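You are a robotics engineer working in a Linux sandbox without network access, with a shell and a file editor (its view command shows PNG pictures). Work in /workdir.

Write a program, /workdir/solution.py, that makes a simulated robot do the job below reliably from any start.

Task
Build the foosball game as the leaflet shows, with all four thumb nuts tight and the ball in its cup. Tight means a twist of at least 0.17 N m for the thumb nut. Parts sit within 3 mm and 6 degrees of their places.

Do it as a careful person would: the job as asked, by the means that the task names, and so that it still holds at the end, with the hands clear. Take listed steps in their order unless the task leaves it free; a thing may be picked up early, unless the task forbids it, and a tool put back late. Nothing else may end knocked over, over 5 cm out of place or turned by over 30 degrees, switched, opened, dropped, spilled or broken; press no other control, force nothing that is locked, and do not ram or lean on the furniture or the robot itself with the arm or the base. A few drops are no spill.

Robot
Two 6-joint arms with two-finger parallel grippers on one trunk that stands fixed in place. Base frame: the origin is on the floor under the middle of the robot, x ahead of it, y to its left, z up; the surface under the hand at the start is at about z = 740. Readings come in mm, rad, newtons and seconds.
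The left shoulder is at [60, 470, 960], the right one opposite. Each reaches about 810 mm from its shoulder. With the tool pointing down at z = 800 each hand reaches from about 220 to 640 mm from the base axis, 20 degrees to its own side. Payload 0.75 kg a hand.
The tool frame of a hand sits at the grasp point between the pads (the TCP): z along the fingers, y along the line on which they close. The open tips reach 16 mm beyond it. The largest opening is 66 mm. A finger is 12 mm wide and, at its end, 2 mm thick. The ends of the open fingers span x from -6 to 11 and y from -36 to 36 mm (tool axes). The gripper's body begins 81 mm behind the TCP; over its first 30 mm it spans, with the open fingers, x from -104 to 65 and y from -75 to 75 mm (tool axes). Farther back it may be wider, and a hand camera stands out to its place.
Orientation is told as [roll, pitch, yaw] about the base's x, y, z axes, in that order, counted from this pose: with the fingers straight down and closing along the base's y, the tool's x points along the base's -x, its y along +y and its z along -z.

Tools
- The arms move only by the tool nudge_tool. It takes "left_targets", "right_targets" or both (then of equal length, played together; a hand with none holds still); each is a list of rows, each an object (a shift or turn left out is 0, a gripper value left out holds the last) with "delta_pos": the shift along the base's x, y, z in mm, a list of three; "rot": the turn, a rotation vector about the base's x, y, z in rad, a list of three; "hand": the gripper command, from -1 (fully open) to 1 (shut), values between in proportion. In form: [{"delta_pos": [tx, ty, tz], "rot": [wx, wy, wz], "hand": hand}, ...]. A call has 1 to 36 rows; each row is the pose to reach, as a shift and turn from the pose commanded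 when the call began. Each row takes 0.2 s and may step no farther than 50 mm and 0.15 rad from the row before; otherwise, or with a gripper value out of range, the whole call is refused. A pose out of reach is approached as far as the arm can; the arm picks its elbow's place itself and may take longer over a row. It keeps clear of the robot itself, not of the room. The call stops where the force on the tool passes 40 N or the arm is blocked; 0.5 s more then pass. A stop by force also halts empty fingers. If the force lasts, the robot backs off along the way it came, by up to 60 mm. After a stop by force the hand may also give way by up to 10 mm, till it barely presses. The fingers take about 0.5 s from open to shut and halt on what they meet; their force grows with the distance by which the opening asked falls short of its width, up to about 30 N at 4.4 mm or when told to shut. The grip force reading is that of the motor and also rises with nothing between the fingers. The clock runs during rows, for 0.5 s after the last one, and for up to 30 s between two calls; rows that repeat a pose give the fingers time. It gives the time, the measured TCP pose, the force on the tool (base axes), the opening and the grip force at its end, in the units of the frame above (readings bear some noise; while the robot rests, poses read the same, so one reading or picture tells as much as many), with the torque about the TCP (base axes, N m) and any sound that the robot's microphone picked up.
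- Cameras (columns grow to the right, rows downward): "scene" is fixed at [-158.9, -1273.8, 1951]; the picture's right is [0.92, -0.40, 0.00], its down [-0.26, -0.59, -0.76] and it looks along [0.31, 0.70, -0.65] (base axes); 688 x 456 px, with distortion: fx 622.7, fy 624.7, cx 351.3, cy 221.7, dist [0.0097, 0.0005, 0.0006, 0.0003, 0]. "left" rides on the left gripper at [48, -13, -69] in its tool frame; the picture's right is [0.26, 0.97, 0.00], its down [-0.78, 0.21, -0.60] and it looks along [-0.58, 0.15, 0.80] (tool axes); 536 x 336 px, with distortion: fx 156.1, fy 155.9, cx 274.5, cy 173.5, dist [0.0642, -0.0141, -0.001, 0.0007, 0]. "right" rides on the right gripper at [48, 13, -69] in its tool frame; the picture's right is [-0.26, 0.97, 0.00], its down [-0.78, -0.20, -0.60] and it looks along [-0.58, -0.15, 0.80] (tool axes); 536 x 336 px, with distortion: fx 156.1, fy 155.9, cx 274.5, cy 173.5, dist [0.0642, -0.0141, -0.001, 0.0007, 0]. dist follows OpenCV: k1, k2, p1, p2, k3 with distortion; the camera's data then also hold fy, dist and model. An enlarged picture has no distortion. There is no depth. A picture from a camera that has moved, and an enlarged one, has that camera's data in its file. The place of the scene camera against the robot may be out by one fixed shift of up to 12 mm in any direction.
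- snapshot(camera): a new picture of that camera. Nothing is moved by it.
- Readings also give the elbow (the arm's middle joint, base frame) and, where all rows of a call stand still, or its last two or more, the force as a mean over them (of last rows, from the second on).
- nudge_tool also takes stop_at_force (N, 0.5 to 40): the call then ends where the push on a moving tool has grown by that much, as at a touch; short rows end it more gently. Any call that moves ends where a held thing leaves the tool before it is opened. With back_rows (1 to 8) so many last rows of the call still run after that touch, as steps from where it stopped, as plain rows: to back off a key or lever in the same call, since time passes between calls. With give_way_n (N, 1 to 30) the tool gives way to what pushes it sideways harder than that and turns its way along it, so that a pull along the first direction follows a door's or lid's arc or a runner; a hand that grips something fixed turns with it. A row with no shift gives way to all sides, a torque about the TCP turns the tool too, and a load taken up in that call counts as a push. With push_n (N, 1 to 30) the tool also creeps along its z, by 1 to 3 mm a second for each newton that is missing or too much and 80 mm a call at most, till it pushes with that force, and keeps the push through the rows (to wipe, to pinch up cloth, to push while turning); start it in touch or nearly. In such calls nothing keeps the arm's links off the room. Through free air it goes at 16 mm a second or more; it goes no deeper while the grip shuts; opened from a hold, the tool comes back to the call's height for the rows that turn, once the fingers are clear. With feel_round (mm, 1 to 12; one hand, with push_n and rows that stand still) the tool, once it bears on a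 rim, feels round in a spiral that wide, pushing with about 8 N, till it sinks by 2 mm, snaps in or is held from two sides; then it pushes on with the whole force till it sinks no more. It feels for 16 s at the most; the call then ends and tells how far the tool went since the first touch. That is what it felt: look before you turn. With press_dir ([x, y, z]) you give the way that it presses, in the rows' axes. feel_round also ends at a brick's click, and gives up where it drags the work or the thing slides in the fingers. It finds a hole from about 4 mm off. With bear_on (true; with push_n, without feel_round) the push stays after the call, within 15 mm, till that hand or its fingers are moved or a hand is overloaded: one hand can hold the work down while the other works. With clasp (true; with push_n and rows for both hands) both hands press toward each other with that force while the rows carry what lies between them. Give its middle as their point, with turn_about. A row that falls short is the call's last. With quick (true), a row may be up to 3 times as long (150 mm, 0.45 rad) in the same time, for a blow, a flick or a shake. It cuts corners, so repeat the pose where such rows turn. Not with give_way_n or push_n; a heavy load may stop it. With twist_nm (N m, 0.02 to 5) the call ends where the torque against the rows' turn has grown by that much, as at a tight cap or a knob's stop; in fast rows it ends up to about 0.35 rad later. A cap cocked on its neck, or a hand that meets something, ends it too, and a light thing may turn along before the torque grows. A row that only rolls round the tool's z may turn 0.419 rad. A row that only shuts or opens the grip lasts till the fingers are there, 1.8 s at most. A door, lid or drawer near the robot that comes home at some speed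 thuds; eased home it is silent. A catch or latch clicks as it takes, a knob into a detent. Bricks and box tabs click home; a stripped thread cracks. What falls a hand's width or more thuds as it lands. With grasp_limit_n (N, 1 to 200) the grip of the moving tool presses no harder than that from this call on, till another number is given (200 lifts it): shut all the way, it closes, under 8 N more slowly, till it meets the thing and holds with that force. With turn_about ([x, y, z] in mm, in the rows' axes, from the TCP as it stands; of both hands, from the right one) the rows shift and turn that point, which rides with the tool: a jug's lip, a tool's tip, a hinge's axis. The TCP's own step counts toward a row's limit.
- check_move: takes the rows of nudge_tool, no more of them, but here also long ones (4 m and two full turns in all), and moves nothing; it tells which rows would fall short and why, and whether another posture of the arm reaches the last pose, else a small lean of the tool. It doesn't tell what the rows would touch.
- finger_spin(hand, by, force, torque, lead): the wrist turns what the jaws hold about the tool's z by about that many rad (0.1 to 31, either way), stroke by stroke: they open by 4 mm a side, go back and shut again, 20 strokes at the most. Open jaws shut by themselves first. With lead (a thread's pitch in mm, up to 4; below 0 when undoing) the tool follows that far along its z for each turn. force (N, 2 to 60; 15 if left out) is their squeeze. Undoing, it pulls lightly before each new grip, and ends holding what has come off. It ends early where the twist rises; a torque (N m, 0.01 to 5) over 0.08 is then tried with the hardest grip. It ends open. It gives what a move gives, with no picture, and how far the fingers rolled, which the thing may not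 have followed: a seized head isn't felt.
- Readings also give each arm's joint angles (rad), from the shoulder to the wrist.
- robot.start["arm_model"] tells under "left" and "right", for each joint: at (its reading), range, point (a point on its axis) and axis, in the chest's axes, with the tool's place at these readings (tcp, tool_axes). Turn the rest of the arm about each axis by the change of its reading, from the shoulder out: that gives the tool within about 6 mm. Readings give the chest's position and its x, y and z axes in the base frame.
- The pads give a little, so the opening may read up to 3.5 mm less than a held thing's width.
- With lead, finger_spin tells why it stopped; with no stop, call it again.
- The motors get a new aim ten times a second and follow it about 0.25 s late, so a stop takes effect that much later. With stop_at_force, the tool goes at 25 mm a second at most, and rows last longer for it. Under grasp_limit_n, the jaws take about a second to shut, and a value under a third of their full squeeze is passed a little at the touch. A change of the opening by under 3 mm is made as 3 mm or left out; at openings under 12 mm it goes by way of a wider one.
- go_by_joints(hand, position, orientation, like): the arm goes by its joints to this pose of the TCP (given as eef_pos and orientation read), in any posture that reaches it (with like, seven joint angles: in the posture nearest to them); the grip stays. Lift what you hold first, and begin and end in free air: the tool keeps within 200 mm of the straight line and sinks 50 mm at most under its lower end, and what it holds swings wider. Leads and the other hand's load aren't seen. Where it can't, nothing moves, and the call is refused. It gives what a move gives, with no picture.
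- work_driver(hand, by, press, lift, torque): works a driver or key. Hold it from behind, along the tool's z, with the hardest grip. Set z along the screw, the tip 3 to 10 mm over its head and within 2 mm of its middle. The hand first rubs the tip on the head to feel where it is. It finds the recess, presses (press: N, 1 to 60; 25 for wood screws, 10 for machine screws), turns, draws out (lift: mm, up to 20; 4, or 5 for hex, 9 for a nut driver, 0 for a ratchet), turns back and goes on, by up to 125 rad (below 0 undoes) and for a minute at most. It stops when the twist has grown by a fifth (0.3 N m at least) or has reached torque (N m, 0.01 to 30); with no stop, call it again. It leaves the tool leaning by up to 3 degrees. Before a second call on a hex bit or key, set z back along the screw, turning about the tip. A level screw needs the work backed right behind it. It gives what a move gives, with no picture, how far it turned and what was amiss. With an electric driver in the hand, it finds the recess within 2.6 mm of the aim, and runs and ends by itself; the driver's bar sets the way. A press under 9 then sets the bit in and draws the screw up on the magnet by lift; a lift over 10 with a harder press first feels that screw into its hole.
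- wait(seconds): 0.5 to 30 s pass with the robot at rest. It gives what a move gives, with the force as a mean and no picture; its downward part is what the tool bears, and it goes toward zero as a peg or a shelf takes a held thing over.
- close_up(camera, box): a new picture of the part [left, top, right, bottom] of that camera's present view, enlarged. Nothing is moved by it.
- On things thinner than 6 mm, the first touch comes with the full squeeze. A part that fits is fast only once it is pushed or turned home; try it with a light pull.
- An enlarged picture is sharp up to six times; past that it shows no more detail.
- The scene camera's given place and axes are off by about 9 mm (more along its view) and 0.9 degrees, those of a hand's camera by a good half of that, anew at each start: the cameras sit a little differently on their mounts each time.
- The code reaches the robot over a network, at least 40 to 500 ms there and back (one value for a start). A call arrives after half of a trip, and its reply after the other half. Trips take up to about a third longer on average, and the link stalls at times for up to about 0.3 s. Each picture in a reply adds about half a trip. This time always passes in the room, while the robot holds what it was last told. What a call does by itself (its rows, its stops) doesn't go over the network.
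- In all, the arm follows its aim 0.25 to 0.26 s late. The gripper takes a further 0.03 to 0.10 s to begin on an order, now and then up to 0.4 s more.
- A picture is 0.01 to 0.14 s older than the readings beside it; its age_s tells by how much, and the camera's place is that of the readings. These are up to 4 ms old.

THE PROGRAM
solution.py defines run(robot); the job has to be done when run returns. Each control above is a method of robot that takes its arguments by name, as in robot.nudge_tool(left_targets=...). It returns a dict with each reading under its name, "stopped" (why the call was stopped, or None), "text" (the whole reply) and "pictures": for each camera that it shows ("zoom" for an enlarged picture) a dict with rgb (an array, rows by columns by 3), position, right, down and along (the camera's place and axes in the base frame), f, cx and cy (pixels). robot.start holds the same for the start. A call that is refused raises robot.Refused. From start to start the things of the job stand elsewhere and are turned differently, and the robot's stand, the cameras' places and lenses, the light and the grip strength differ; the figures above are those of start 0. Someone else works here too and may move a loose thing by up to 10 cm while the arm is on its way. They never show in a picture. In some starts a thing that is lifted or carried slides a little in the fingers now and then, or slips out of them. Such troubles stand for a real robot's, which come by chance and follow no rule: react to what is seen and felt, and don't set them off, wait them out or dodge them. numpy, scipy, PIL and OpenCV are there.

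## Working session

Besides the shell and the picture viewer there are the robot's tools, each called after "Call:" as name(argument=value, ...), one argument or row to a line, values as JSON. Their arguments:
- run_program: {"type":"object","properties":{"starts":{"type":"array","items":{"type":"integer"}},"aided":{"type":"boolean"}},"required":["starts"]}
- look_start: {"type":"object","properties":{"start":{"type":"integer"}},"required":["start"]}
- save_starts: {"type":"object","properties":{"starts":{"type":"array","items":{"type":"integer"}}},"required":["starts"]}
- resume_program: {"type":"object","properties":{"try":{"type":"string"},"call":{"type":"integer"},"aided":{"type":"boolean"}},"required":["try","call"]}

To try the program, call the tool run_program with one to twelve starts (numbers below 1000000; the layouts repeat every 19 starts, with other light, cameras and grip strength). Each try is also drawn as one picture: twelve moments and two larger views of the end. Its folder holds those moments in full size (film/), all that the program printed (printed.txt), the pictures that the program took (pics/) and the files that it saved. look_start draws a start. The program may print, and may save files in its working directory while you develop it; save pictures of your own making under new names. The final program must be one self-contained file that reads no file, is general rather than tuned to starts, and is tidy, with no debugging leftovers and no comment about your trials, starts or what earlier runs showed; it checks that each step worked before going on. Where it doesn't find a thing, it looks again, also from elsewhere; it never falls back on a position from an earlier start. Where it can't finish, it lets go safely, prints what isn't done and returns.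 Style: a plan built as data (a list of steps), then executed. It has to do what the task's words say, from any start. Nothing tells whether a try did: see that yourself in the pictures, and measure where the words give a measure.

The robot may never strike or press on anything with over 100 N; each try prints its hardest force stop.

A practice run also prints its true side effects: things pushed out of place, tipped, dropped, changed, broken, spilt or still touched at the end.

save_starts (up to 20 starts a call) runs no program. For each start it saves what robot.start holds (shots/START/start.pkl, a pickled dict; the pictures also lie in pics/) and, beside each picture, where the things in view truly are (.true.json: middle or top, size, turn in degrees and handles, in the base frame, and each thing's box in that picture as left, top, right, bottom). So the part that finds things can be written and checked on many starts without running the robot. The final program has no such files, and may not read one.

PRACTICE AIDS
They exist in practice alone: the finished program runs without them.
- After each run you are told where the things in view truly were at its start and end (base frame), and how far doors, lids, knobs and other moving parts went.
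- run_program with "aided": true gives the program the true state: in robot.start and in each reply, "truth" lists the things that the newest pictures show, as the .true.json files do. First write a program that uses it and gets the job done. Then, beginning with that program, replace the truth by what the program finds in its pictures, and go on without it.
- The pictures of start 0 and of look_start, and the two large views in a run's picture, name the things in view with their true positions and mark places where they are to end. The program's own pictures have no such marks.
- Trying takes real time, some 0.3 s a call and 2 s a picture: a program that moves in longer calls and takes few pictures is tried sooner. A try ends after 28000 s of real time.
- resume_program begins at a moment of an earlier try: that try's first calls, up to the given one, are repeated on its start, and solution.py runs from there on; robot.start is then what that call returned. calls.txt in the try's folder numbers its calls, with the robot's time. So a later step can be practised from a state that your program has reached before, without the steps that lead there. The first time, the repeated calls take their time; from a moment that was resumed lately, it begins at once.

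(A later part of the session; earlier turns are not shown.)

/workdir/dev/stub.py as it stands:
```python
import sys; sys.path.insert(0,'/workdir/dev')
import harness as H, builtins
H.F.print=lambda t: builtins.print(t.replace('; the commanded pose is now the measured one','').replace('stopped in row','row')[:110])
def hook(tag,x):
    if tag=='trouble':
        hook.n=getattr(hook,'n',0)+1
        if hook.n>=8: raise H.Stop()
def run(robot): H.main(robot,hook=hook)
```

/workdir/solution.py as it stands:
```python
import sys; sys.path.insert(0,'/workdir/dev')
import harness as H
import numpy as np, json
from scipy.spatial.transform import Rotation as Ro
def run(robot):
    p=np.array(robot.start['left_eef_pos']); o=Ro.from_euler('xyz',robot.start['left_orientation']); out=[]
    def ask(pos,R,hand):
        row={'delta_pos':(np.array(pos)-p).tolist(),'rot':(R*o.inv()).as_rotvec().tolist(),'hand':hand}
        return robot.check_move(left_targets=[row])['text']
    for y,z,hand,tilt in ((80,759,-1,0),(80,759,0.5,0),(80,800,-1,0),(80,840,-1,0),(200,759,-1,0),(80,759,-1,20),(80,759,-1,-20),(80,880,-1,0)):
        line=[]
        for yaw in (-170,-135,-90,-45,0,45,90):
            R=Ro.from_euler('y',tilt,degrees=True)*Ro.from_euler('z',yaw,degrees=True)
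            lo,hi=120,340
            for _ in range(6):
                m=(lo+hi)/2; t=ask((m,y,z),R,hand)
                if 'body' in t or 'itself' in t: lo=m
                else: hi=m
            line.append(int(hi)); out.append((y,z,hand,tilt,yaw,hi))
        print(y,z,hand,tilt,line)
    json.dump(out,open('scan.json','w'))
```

```bash
cd /workdir && cp dev/stub.py solution.py && cat dev/harness.py && cat dev/build.py && cat dev/lg.sh dev/tr.sh
```

```text
"""dev runner: loads src as a module, logs record() calls, saves checkpoints, resumes from them"""
import sys,types,pickle,os,time,glob,io,traceback
sys.path.insert(0,'/workdir/dev')
from load import load
F=types.ModuleType('foos'); sys.modules['foos']=F; load(F.__dict__)
import numpy as np, cv2
np.set_printoptions(linewidth=250,suppress=True,precision=2)
def constants():
    C={}
    for k in F.PARTS+[F.FRAME,F.LEAFLET,F.TRAY,F.RACK,F.PIN]: C['K'+k.name]=k; C['S'+k.name]=k.shape
    for s in F.PLAN: C['P'+s.title]=s
    C['finger']=F.FINGER; C['shadow']=F.FINGER_SHADOW
    return C
class Stop(BaseException): pass
class Robot:
    def __init__(s,robot,n=0): s.r=robot; s.n=n; s.start=robot.start; s.Refused=robot.Refused; s.t=0; s.truth=None; s.last=None
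    def __getattr__(s,name):
        def call(**k):
            s.n+=1; r=getattr(s.r,name)(**k); s.t=r.get('time_s',s.t)
            if r.get('truth'): s.truth=r['truth']
            if name=='nudge_tool':
                s.last=r
                L=[l for l in r['text'].split('\n') if not l.startswith(('left_','right_','chest','time_s','truth'))]
                if r['stopped'] or r.get('sound'): log('reply',stopped=r['stopped'],sound=r.get('sound'))
            return r
        return call
R=None; N=[0]; LOG=None; HOOK=None
def dump(obj,path):
    ids={id(v):k for k,v in constants().items()}
    class P(pickle.Pickler):
        def persistent_id(s,o): return 'robot' if isinstance(o,Robot) else ids.get(id(o))
    P(open(path,'wb')).dump(obj)
def undump(path,robot=None):
    C=constants(); C['robot']=robot
    class U(pickle.Unpickler):
        def persistent_load(s,k): return C[k]
    return U(open(path,'rb')).load()
def fmt(v):
    if isinstance(v,np.ndarray) and v.shape==(4,4): return '(%.1f,%.1f,%.1f|%.0f t%.0f)'%(*v[:3,3],np.degrees(np.arctan2(v[1,0],v[0,0])),np.degrees(np.arccos(min(1,abs(v[2,2])))))
    if isinstance(v,np.ndarray) and v.shape==(6,): return str(v/([F.DEG]*3+[1]*3))
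    if isinstance(v,(float,np.floating)): return '%.3f'%v if abs(v)<0.1 else '%.2f'%v
    if isinstance(v,(complex,np.complexfloating)): return '(%.0f,%.0f)'%(v.real,v.imag)
    if isinstance(v,F.Kind): return v.name
    return str(v)
def log(tag,**info):
    LOG.write('c%d t%.0f %s %s\n'%(R.n,R.t,tag,' '.join('%s=%s'%(k,fmt(v)) for k,v in info.items()))); LOG.flush()
AIDED=[False]
def judge(b,final=False):
    """true offsets of the seated parts"""
    if not AIDED[0]: return
    T=R.snapshot(camera='scene').get('truth'); T=T['things'] if isinstance(T,dict) else T
    cab=[t for t in T if 'cabinet' in t['name']]
    if not cab: return
    c=F.flat_pose(*cab[0]['centre'][:2],740,cab[0]['yaw']*F.DEG)@F.pose((0,13.4,0)); out=[]
    for step in b.table.seated:
        want=F.apply(step.seat,step.kind.shape.middle); name={'rail':'side rail','ball':'yellow ball'}.get(step.kind.name,step.kind.name)
        ts=[(F.apply(F.inverse(c),t['centre'])-want,t) for t in T if t['name']==name]
        if not ts: continue
        d,t=min(ts,key=lambda x:np.linalg.norm(x[0]))
        if np.abs(d).max()>2.2 or t.get('tilt',0)>2: out.append('%s %s t%s'%(step.title,np.rint(d).astype(int).tolist(),t.get('tilt')))
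    log('TRUTH',off='; '.join(out))
    if final: print('off:','; '.join(out))
def record(tag,views,bodies=(),**info):
    if tag=='tow': return
    if tag=='checkpoint':
        b=info['builder']; judge(b); dump(b,'ck%d.pkl'%R.n); log('CHECKPOINT',done=len(b.done),cpu=int(time.process_time()))
        if HOOK: HOOK(tag,b)
        return
    if views is not None:
        views=views if isinstance(views,list) else [views]
        for v in views:
            if not hasattr(v,'file'):
                v.file='v%d.jpg'%N[0]; cv2.imwrite('rec/'+v.file,v.rgb[...,::-1],[1,96]); N[0]+=1
        rid=len(os.listdir('rec/i'))
        dump(dict(tag=tag,info=info,bodies=list(bodies),views=[dict(file=v.file,f=v.f,centre=v.centre,pose=v.pose,fingers=v.fingers,tint=v.tint) for v in views]),'rec/i/%d.pkl'%rid)
        info=dict(info,**({'at':bodies[0][1]} if len(bodies) and bodies[0][1] is not None else {})); tag='#%d %s'%(rid,tag)
    log(tag,**info)
    if HOOK: HOOK(tag,info)
F.record=record
def main(robot,resume=None,hook=None,body=None):
    """resume=(run folder, call)"""
    global R,LOG,HOOK
    os.makedirs('rec/i',exist_ok=True); LOG=open('log.txt','w'); HOOK=hook; R=Robot(robot,resume[1] if resume else 0)
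    AIDED[0]='truth' in robot.start; b=None
    try:
        if resume:
            b=undump('/workdir/runs/%s/ck%d.pkl'%resume,R); b.prepare=lambda: b.__dict__.pop('prepare')
            b.__dict__.setdefault('tries',dict.fromkeys(F.PLAN,0))
        else: b=F.Builder(R)
        if body: body(b)
        else:
            b.build(); print('left:',[s.title for s in b.waiting])
    except Stop: print('stopped')
    except Exception: print(traceback.format_exc()[-900:])
    if b is not None: judge(b,True); print('done',len(b.done))
    print('calls',R.n,'t',int(R.t),'cpu',int(time.process_time()))
"""builds the self-contained solution from src"""
import glob,re,ast,sys
text=''.join(open(f).read() for f in sorted(glob.glob('/workdir/src/*.py')))
lines=[l for l in text.split('\n') if not l.strip().startswith('record(')]
text='\n'.join(lines)
tree=ast.parse(text)
assert 'record(' not in text
# unused names
names={}
for n in ast.walk(tree):
    if isinstance(n,ast.Name) and isinstance(n.ctx,ast.Load): names[n.id]=1
    if isinstance(n,ast.Attribute) and isinstance(n.ctx,ast.Load): names[n.attr]=1
for n in ast.walk(tree):
    if isinstance(n,(ast.FunctionDef,ast.ClassDef)) and n.name not in names and not n.name.startswith('__') and n.name!='run': print('unused def',n.name)
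    if isinstance(n,ast.Attribute) and isinstance(n.ctx,ast.Store) and n.attr not in names: print('unused attr',n.attr)
    if isinstance(n,(ast.Import,ast.ImportFrom)):
        for a in n.names:
            if (a.asname or a.name) not in names: print('unused import',a.name)
    if isinstance(n,ast.FunctionDef):
        loads={x.id for x in ast.walk(n) if isinstance(x,ast.Name) and isinstance(x.ctx,ast.Load)}
        st={x.id for x in ast.walk(n) if isinstance(x,ast.Name) and isinstance(x.ctx,ast.Store)}|{a.arg for a in n.args.args}
        for v in st-loads-{'_','self','cls'}: print('unused local',n.name,v)
for n in tree.body:
    if isinstance(n,ast.Assign):
        for x in ast.walk(n):
            if isinstance(x,ast.Name) and isinstance(x.ctx,ast.Store) and x.id not in names: print('unused const',x.id)
print(len(lines),'lines, longest',max(map(len,lines)))
open(sys.argv[1] if len(sys.argv)>1 else '/workdir/solution.py','w').write(text)
#!/bin/bash
# lg.sh RUN [from] [to] : compact log
d=$(ls -d /workdir/runs/$1* | tail -1)
awk -v a=${2:-0} -v b=${3:-99999} '{c=substr($1,2)+0; if(c>=a&&c<=b)print}' $d/log.txt | grep -v ' cabinet share=0.[789]' | grep -v "${SKIP:-dipped}" | sed 's/at=//; s/count=[0-9.]* //; s/stopped in row.*grew.*one/TWIST/; s/quality=/q=/; s/share=/s=/; s/kind=//; s/  */ /g; s/-0\. /0 /g' | cut -c1-${W:-170}
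#!/bin/bash
# tr.sh RUN [lines before] [first] [last]: the lines before each trouble
d=$(ls -d /workdir/runs/$1* | tail -1)
grep -v "${SKIP:-dipped\|hauled\|kept\|CHECKP}" $d/log.txt | sed 's/at=//; s/count=[0-9.]* //; s/stopped in row.*grew.*/TWIST/; s/quality=/q=/; s/share=/s=/; s/kind=//; s/  */ /g; s/-0\. /0 /g; s/ t[0-9]* / /; s/text=//' | cut -c1-${W:-140} | awk -v B=${2:-5} -v F=${3:-1} -v L=${4:-99} '{buf[NR]=$0} / trouble /{n++; if(n>=F&&n<=L){for(i=(NR-B>last?NR-B:last+1);i<=NR;i++)print buf[i]; print "--"}; last=NR}'
```

Call:
run_program(
  starts=[2,8,12,1,4,10],
  aided=true,
)

```text
start 2: the program ran to its end; ended at 2260 s after 1717 calls; force stops 0; side effects: none; picture: runs/041_start2/film.png
truly, at the start (base frame, mm): foosball cabinet middle [456.0, 30.0, 791.0], turned 175.0 degrees; red keeper rod middle [356.0, 433.0, 787.0], turned -79.0 degrees; blue forward rod middle [411.0, 390.0, 787.0], turned 101.0 degrees; red forward rod middle [376.0, 330.0, 787.0], turned -79.0 degrees; blue keeper rod middle [431.0, 287.0, 787.0], turned 101.0 degrees; side rail middle [408.0, -173.0, 762.0], turned -6.0 degrees; goal middle [376.0, -267.0, 773.0], turned -96.0 degrees; red score bar middle [435.0, -307.0, 760.0], turned -6.0 degrees; side rail middle [403.0, -217.0, 762.0], turned -6.0 degrees; goal middle [368.0, -333.0, 773.0], turned -96.0 degrees; blue score bar middle [481.0, -312.0, 760.0], turned -6.0 degrees; yellow ball middle [528.0, -315.0, 758.0], turned -97.0 degrees; thumb nut middle [270.0, -257.0, 756.0], turned -96.0 degrees; thumb nut middle [260.0, -327.0, 756.0], turned 5.0 degrees; thumb nut middle [277.0, -390.0, 748.0], turned 0.0 degrees; thumb nut middle [308.0, -318.0, 756.0], turned -96.0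 degrees
truly, at the end (base frame, mm): foosball cabinet middle [334.0, 57.0, 791.0], turned -99.0 degrees; red keeper rod middle [342.0, 164.0, 803.0], turned -99.0 degrees; blue forward rod middle [375.0, 84.0, 803.0], turned 81.0 degrees; red forward rod middle [318.0, 23.0, 803.0], turned -99.0 degrees; blue keeper rod middle [353.0, -50.0, 803.0], turned 81.0 degrees; side rail middle [269.0, 68.0, 828.0], turned 81.0 degrees; goal middle [324.0, -95.0, 789.0], turned -99.0 degrees; red score bar middle [369.0, 194.0, 834.0], turned -99.0 degrees; side rail middle [425.0, 44.0, 828.0], turned -99.0 degrees; goal middle [371.0, 205.0, 789.0], turned 81.0 degrees; blue score bar middle [325.0, -84.0, 834.0], turned 82.0 degrees; yellow ball middle [251.0, 71.0, 807.0], turned -99.0 degrees; thumb nut middle [258.0, -2.0, 842.0], turned -32.0 degrees; thumb nut middle [436.0, 112.0, 842.0], turned -48.0 degrees; thumb nut middle [415.0, -26.0, 842.0], turned -165.0 degrees; thumb nut middle [280.0, 136.0, 842.0], turned -31.0 degrees
nut at the red end, cup's side: the thumb nut would not go in
nut at the red end, cup's side: the thumb nut is not as it was
nut at the red end, cup's side: the thumb nut is not as it was
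left: []
off: red forward rod [1, 0, 0] t9; red keeper rod [-2, 2, 0] t9; blue keeper rod [-2, -2, 0] t9; blue forward rod [2, -1, 0] t9; ball in its cup [-1, 1, 0] t13
done 15
calls 1717 t 2259 cpu 373

start 8: the program ran to its end; ended at 2224 s after 1581 calls; force stops 0; side effects: mg blue keeper is still touched; picture: runs/041_start8/film.png
truly, at the start (base frame, mm): foosball cabinet middle [446.0, -68.0, 791.0], turned -95.0 degrees; red keeper rod middle [375.0, 348.0, 787.0], turned -92.0 degrees; blue forward rod middle [420.0, 293.0, 787.0], turned 88.0 degrees; red forward rod middle [372.0, 243.0, 787.0], turned -92.0 degrees; blue keeper rod middle [417.0, 188.0, 787.0], turned 88.0 degrees; side rail middle [400.0, -293.0, 762.0], turned 0.0 degrees; goal middle [378.0, -390.0, 773.0], turned -90.0 degrees; red score bar middle [442.0, -423.0, 760.0], turned 0.0 degrees; side rail middle [400.0, -337.0, 762.0], turned 0.0 degrees; goal middle [391.0, -482.0, 773.0], turned 134.0 degrees; blue score bar middle [489.0, -478.0, 760.0], turned -173.0 degrees; yellow ball middle [535.0, -420.0, 758.0], turned -90.0 degrees; thumb nut middle [260.0, -408.0, 756.0], turned -68.0 degrees; thumb nut middle [264.0, -503.0, 748.0], turned -154.0 degrees; thumb nut middle [313.0, -500.0, 750.0], turned -74.0 degrees; thumb nut middle [317.0, -418.0, 756.0], turned -33.0 degrees
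truly, at the end (base frame, mm): foosball cabinet middle [349.0, -104.0, 791.0], turned -87.0 degrees; red keeper rod middle [335.0, 3.0, 803.0], turned -87.0 degrees; blue forward rod middle [386.0, -69.0, 803.0], turned 93.0 degrees; red forward rod middle [342.0, -138.0, 803.0], turned -87.0 degrees; blue keeper rod middle [387.0, -209.0, 803.0], turned 93.0 degrees; side rail middle [442.0, -99.0, 828.0], turned 93.0 degrees; goal middle [370.0, -255.0, 789.0], turned -87.0 degrees; red score bar middle [356.0, 38.0, 834.0], turned 93.0 degrees; side rail middle [284.0, -106.0, 828.0], turned 93.0 degrees; goal middle [356.0, 48.0, 789.0], turned 93.0 degrees; blue score bar middle [370.0, -244.0, 834.0], turned 93.0 degrees; yellow ball middle [265.0, -108.0, 807.0], turned 117.0 degrees; thumb nut middle [287.0, -177.0, 842.0], turned 122.0 degrees; thumb nut middle [445.0, -169.0, 842.0], turned 179.0 degrees; thumb nut middle [438.0, -29.0, 842.0], turned 88.0 degrees; thumb nut middle [281.0, -37.0, 842.0], turned -20.0 degrees
goal at the red end: the fingers did not get the goal
ball in its cup: the ball can't be seated as it is held
ball in its cup: the fingers did not get the ball
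red keeper rod: the red keeper rod does not show in its slots
red keeper rod: the red keeper rod does not show in its slots
red keeper rod: the red keeper rod does not show in its slots
red keeper rod: the red keeper rod does not show in its slots
blue keeper rod: the blue keeper rod does not show in its slots
stopped
off: red keeper rod [-3, 2, 0] t9; red forward rod [-1, 2, 0] t9; blue forward rod [2, 1, 0] t9; blue keeper rod [2, -5, 0] t9; ball in its cup [0, 1, 0] t72
done 15
calls 1581 t 2222 cpu 234

start 12: the program ran to its end; ended at 2804 s after 1871 calls; force stops 0; side effects: none; picture: runs/041_start12/film.png
truly, at the start (base frame, mm): foosball cabinet middle [572.0, 112.0, 791.0], turned -10.0 degrees; red keeper rod middle [528.0, 564.0, 787.0], turned -90.0 degrees; blue forward rod middle [575.0, 511.0, 787.0], turned 90.0 degrees; red forward rod middle [529.0, 459.0, 787.0], turned -90.0 degrees; blue keeper rod middle [576.0, 406.0, 787.0], turned 90.0 degrees; side rail middle [558.0, -83.0, 762.0], turned 1.0 degrees; goal middle [537.0, -181.0, 773.0], turned -89.0 degrees; red score bar middle [601.0, -213.0, 760.0], turned 1.0 degrees; side rail middle [558.0, -127.0, 762.0], turned 1.0 degrees; goal middle [538.0, -247.0, 773.0], turned -89.0 degrees; blue score bar middle [647.0, -212.0, 760.0], turned 1.0 degrees; yellow ball middle [694.0, -209.0, 758.0], turned -89.0 degrees; thumb nut middle [612.0, -304.0, 748.0], turned -1.0 degrees; thumb nut middle [413.0, -304.0, 748.0], turned -124.0 degrees; thumb nut middle [415.0, -213.0, 756.0], turned -150.0 degrees; thumb nut middle [525.0, -299.0, 748.0], turned 95.0 degrees
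truly, at the end (base frame, mm): foosball cabinet middle [436.0, 192.0, 791.0], turned 89.0 degrees; red keeper rod middle [446.0, 89.0, 803.0], turned 90.0 degrees; blue forward rod middle [400.0, 160.0, 803.0], turned -91.0 degrees; red forward rod middle [446.0, 228.0, 803.0], turned 89.0 degrees; blue keeper rod middle [400.0, 296.0, 803.0], turned -91.0 degrees; side rail middle [501.0, 191.0, 828.0], turned 89.0 degrees; goal middle [425.0, 344.0, 789.0], turned 89.0 degrees; red score bar middle [422.0, 51.0, 834.0], turned -91.0 degrees; side rail middle [344.0, 194.0, 828.0], turned 89.0 degrees; goal middle [421.0, 40.0, 789.0], turned -91.0 degrees; blue score bar middle [425.0, 333.0, 834.0], turned -91.0 degrees; yellow ball middle [521.0, 191.0, 807.0], turned 137.0 degrees; thumb nut middle [503.0, 261.0, 842.0], turned -15.0 degrees; thumb nut middle [501.0, 121.0, 842.0], turned -34.0 degrees; thumb nut middle [343.0, 123.0, 842.0], turned 29.0 degrees; thumb nut middle [345.0, 263.0, 842.0], turned 108.0 degrees
goal at the blue end: the goal is not in its seat
red forward rod: the red forward rod is not in its seat
red keeper rod: the red keeper rod is not in its seat
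nut at the blue end, plain side: the thumb nut is not as it was
nut at the red end, cup's side: the thumb nut is not where it was
left: []
off: red forward rod [1, 1, 0] t7; red keeper rod [2, -1, 0] t9; blue keeper rod [-2, 0, 0] t9; blue forward rod [2, -2, 0] t9; ball in its cup [0, 0, 0] t26
done 15
calls 1871 t 2804 cpu 283

start 1: the program ran to its end; ended at 1145 s after 672 calls; force stops 0; side effects: none; picture: runs/041_start1/film.png
truly, at the start (base frame, mm): foosball cabinet middle [466.0, 2.0, 791.0], turned -16.0 degrees; red keeper rod middle [447.0, 439.0, 787.0], turned -92.0 degrees; blue forward rod middle [492.0, 384.0, 787.0], turned 88.0 degrees; red forward rod middle [444.0, 334.0, 787.0], turned -92.0 degrees; blue keeper rod middle [489.0, 279.0, 787.0], turned 88.0 degrees; side rail middle [490.0, -183.0, 762.0], turned -4.0 degrees; goal middle [428.0, -290.0, 773.0], turned -90.0 degrees; red score bar middle [492.0, -323.0, 760.0], turned 0.0 degrees; side rail middle [450.0, -237.0, 762.0], turned 0.0 degrees; goal middle [428.0, -356.0, 773.0], turned -90.0 degrees; blue score bar middle [538.0, -323.0, 760.0], turned 0.0 degrees; yellow ball middle [568.0, -306.0, 757.0], turned 86.0 degrees; thumb nut middle [322.0, -371.0, 756.0], turned 109.0 degrees; thumb nut middle [592.0, -385.0, 756.0], turned 148.0 degrees; thumb nut middle [263.0, -248.0, 751.0], turned 100.0 degrees; thumb nut middle [416.0, -404.0, 748.0], turned 68.0 degrees
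truly, at the end (base frame, mm): foosball cabinet middle [352.0, 45.0, 791.0], turned -96.0 degrees; red keeper rod middle [354.0, 151.0, 803.0], turned -96.0 degrees; blue forward rod middle [392.0, 77.0, 803.0], turned 84.0 degrees; red forward rod middle [341.0, 11.0, 803.0], turned -96.0 degrees; blue keeper rod middle [377.0, -64.0, 803.0], turned 84.0 degrees; side rail middle [490.0, -183.0, 762.0], turned -4.0 degrees; goal middle [350.0, -107.0, 789.0], turned -96.0 degrees; red score bar middle [492.0, -323.0, 760.0], turned 0.0 degrees; side rail middle [287.0, 53.0, 828.0], turned 84.0 degrees; goal middle [381.0, 195.0, 789.0], turned 84.0 degrees; blue score bar middle [538.0, -323.0, 760.0], turned 0.0 degrees; thumb nut middle [322.0, -371.0, 756.0], turned 109.0 degrees; thumb nut middle [592.0, -385.0, 756.0], turned 148.0 degrees; thumb nut middle [263.0, -248.0, 751.0], turned 100.0 degrees; rod board middle [468.0, 358.0, 769.0], turned -92.0 degrees; foosball parts board middle [450.0, -280.0, 748.0], turned -90.0 degrees
rail on the plain side: the rail is not as it was
rail on the plain side: the rail is not as it was
rail on the plain side: the rail is not as it was
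rail on the plain side: the rail is not as it was
rail on the plain side: the rail is not as it was
rail on the plain side: the rail is not as it was
rail on the plain side: the rail is not as it was
left: ['rail on the plain side', "nut at the red end, cup's side", "nut at the blue end, cup's side", 'nut at the red end, plain side', 'nut at the blue end, plain side', 'red score bar', 'blue score bar', 'ball in its cup']
off: red forward rod [0, 3, 0] t2; blue keeper rod [1, -1, 0] t9
done 7
calls 672 t 1144 cpu 205

start 4: the program ran to its end; ended at 2573 s after 1658 calls; force stops 0; side effects: none; picture: runs/041_start4/film.png
truly, at the start (base frame, mm): foosball cabinet middle [482.0, -52.0, 791.0], turned 170.0 degrees; red keeper rod middle [418.0, 365.0, 787.0], turned -89.0 degrees; blue forward rod middle [396.0, 435.0, 771.0], turned -94.0 degrees; red forward rod middle [419.0, 260.0, 787.0], turned -89.0 degrees; blue keeper rod middle [466.0, 207.0, 787.0], turned 91.0 degrees; side rail middle [450.0, -243.0, 762.0], turned 0.0 degrees; goal middle [428.0, -340.0, 773.0], turned -90.0 degrees; red score bar middle [570.0, -451.0, 759.0], turned 1.0 degrees; side rail middle [450.0, -287.0, 762.0], turned 0.0 degrees; goal middle [428.0, -406.0, 773.0], turned -90.0 degrees; blue score bar middle [538.0, -373.0, 760.0], turned 0.0 degrees; yellow ball middle [495.0, -363.0, 757.0], turned -124.0 degrees; thumb nut middle [322.0, -342.0, 756.0], turned -90.0 degrees; thumb nut middle [322.0, -398.0, 756.0], turned -90.0 degrees; thumb nut middle [367.0, -342.0, 756.0], turned -90.0 degrees; thumb nut middle [307.0, -453.0, 748.0], turned -43.0 degrees
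truly, at the end (base frame, mm): foosball cabinet middle [437.0, -42.0, 791.0], turned 41.0 degrees; red keeper rod middle [363.0, -120.0, 803.0], turned 41.0 degrees; blue forward rod middle [387.0, -39.0, 803.0], turned -139.0 degrees; red forward rod middle [471.0, -23.0, 803.0], turned 41.0 degrees; blue keeper rod middle [492.0, 53.0, 803.0], turned -139.0 degrees; side rail middle [377.0, 28.0, 828.0], turned 41.0 degrees; goal middle [315.0, -133.0, 789.0], turned -139.0 degrees; red score bar middle [323.0, -124.0, 834.0], turned -139.0 degrees; side rail middle [481.0, -90.0, 828.0], turned 41.0 degrees; goal middle [543.0, 68.0, 789.0], turned 42.0 degrees; blue score bar middle [535.0, 62.0, 834.0], turned -139.0 degrees; yellow ball middle [494.0, -105.0, 807.0], turned -159.0 degrees; thumb nut middle [429.0, 74.0, 842.0], turned 145.0 degrees; thumb nut middle [324.0, -19.0, 842.0], turned 4.0 degrees; thumb nut middle [428.0, -137.0, 842.0], turned -32.0 degrees; thumb nut middle [533.0, -45.0, 842.0], turned 10.0 degrees
goal at the red end: the cabinet is not where it was
left: []
off: red forward rod [3, 3, 0] t9; red keeper rod [-2, 0, 0] t9; blue keeper rod [-1, -2, 0] t9; blue forward rod [-1, -2, 0] t9; ball in its cup [2, 0, 0] t13
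done 15
calls 1658 t 2572 cpu 252

start 10: the program ran to its end; ended at 2452 s after 1755 calls; force stops 0; side effects: none; picture: runs/041_start10/film.png
truly, at the start (base frame, mm): foosball cabinet middle [534.0, -66.0, 791.0], turned -88.0 degrees; red keeper rod middle [476.0, 334.0, 787.0], turned -94.0 degrees; blue forward rod middle [518.0, 278.0, 787.0], turned 86.0 degrees; red forward rod middle [468.0, 229.0, 787.0], turned -94.0 degrees; blue keeper rod middle [511.0, 173.0, 787.0], turned 86.0 degrees; side rail middle [500.0, -293.0, 762.0], turned 0.0 degrees; goal middle [469.0, -397.0, 773.0], turned 164.0 degrees; red score bar middle [478.0, -502.0, 752.0], turned 89.0 degrees; side rail middle [500.0, -337.0, 762.0], turned 0.0 degrees; goal middle [478.0, -456.0, 773.0], turned -90.0 degrees; blue score bar middle [562.0, -408.0, 760.0], turned -96.0 degrees; yellow ball middle [554.0, -457.0, 757.0], turned 31.0 degrees; thumb nut middle [373.0, -486.0, 756.0], turned 178.0 degrees; thumb nut middle [384.0, -383.0, 756.0], turned 100.0 degrees; thumb nut middle [630.0, -507.0, 751.0], turned -10.0 degrees; thumb nut middle [417.0, -448.0, 756.0], turned -90.0 degrees
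truly, at the end (base frame, mm): foosball cabinet middle [388.0, -90.0, 791.0], turned -84.0 degrees; red keeper rod middle [367.0, 14.0, 803.0], turned -84.0 degrees; blue forward rod middle [422.0, -50.0, 803.0], turned 96.0 degrees; red forward rod middle [383.0, -125.0, 803.0], turned -84.0 degrees; blue keeper rod middle [435.0, -193.0, 803.0], turned 96.0 degrees; side rail middle [480.0, -79.0, 828.0], turned 97.0 degrees; goal middle [385.0, 62.0, 789.0], turned 96.0 degrees; red score bar middle [386.0, 51.0, 834.0], turned -83.0 degrees; side rail middle [324.0, -97.0, 828.0], turned 96.0 degrees; goal middle [419.0, -240.0, 789.0], turned -84.0 degrees; blue score bar middle [417.0, -229.0, 834.0], turned -84.0 degrees; yellow ball middle [305.0, -99.0, 807.0], turned 53.0 degrees; thumb nut middle [488.0, -150.0, 842.0], turned -32.0 degrees; thumb nut middle [331.0, -167.0, 842.0], turned -36.0 degrees; thumb nut middle [472.0, -10.0, 842.0], turned 85.0 degrees; thumb nut middle [315.0, -28.0, 842.0], turned 17.0 degrees
nut at the blue end, plain side: the nut is not on its stud
nut at the blue end, plain side: the cabinet is not where it was
nut at the blue end, plain side: the cabinet is not where it was
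nut at the blue end, plain side: the cabinet is not where it was
nut at the blue end, plain side: the cabinet is not where it was
red keeper rod: the red keeper rod does not show in its slots
red keeper rod: the red keeper rod does not show in its slots
left: []
off: red keeper rod [-1, 1, 0] t9; red forward rod [-1, 2, 0] t9; blue forward rod [-1, 1, 0] t9; blue keeper rod [2, -1, 0] t9; ball in its cup [0, 1, 0] t43
done 15
calls 1755 t 2451 cpu 330
```

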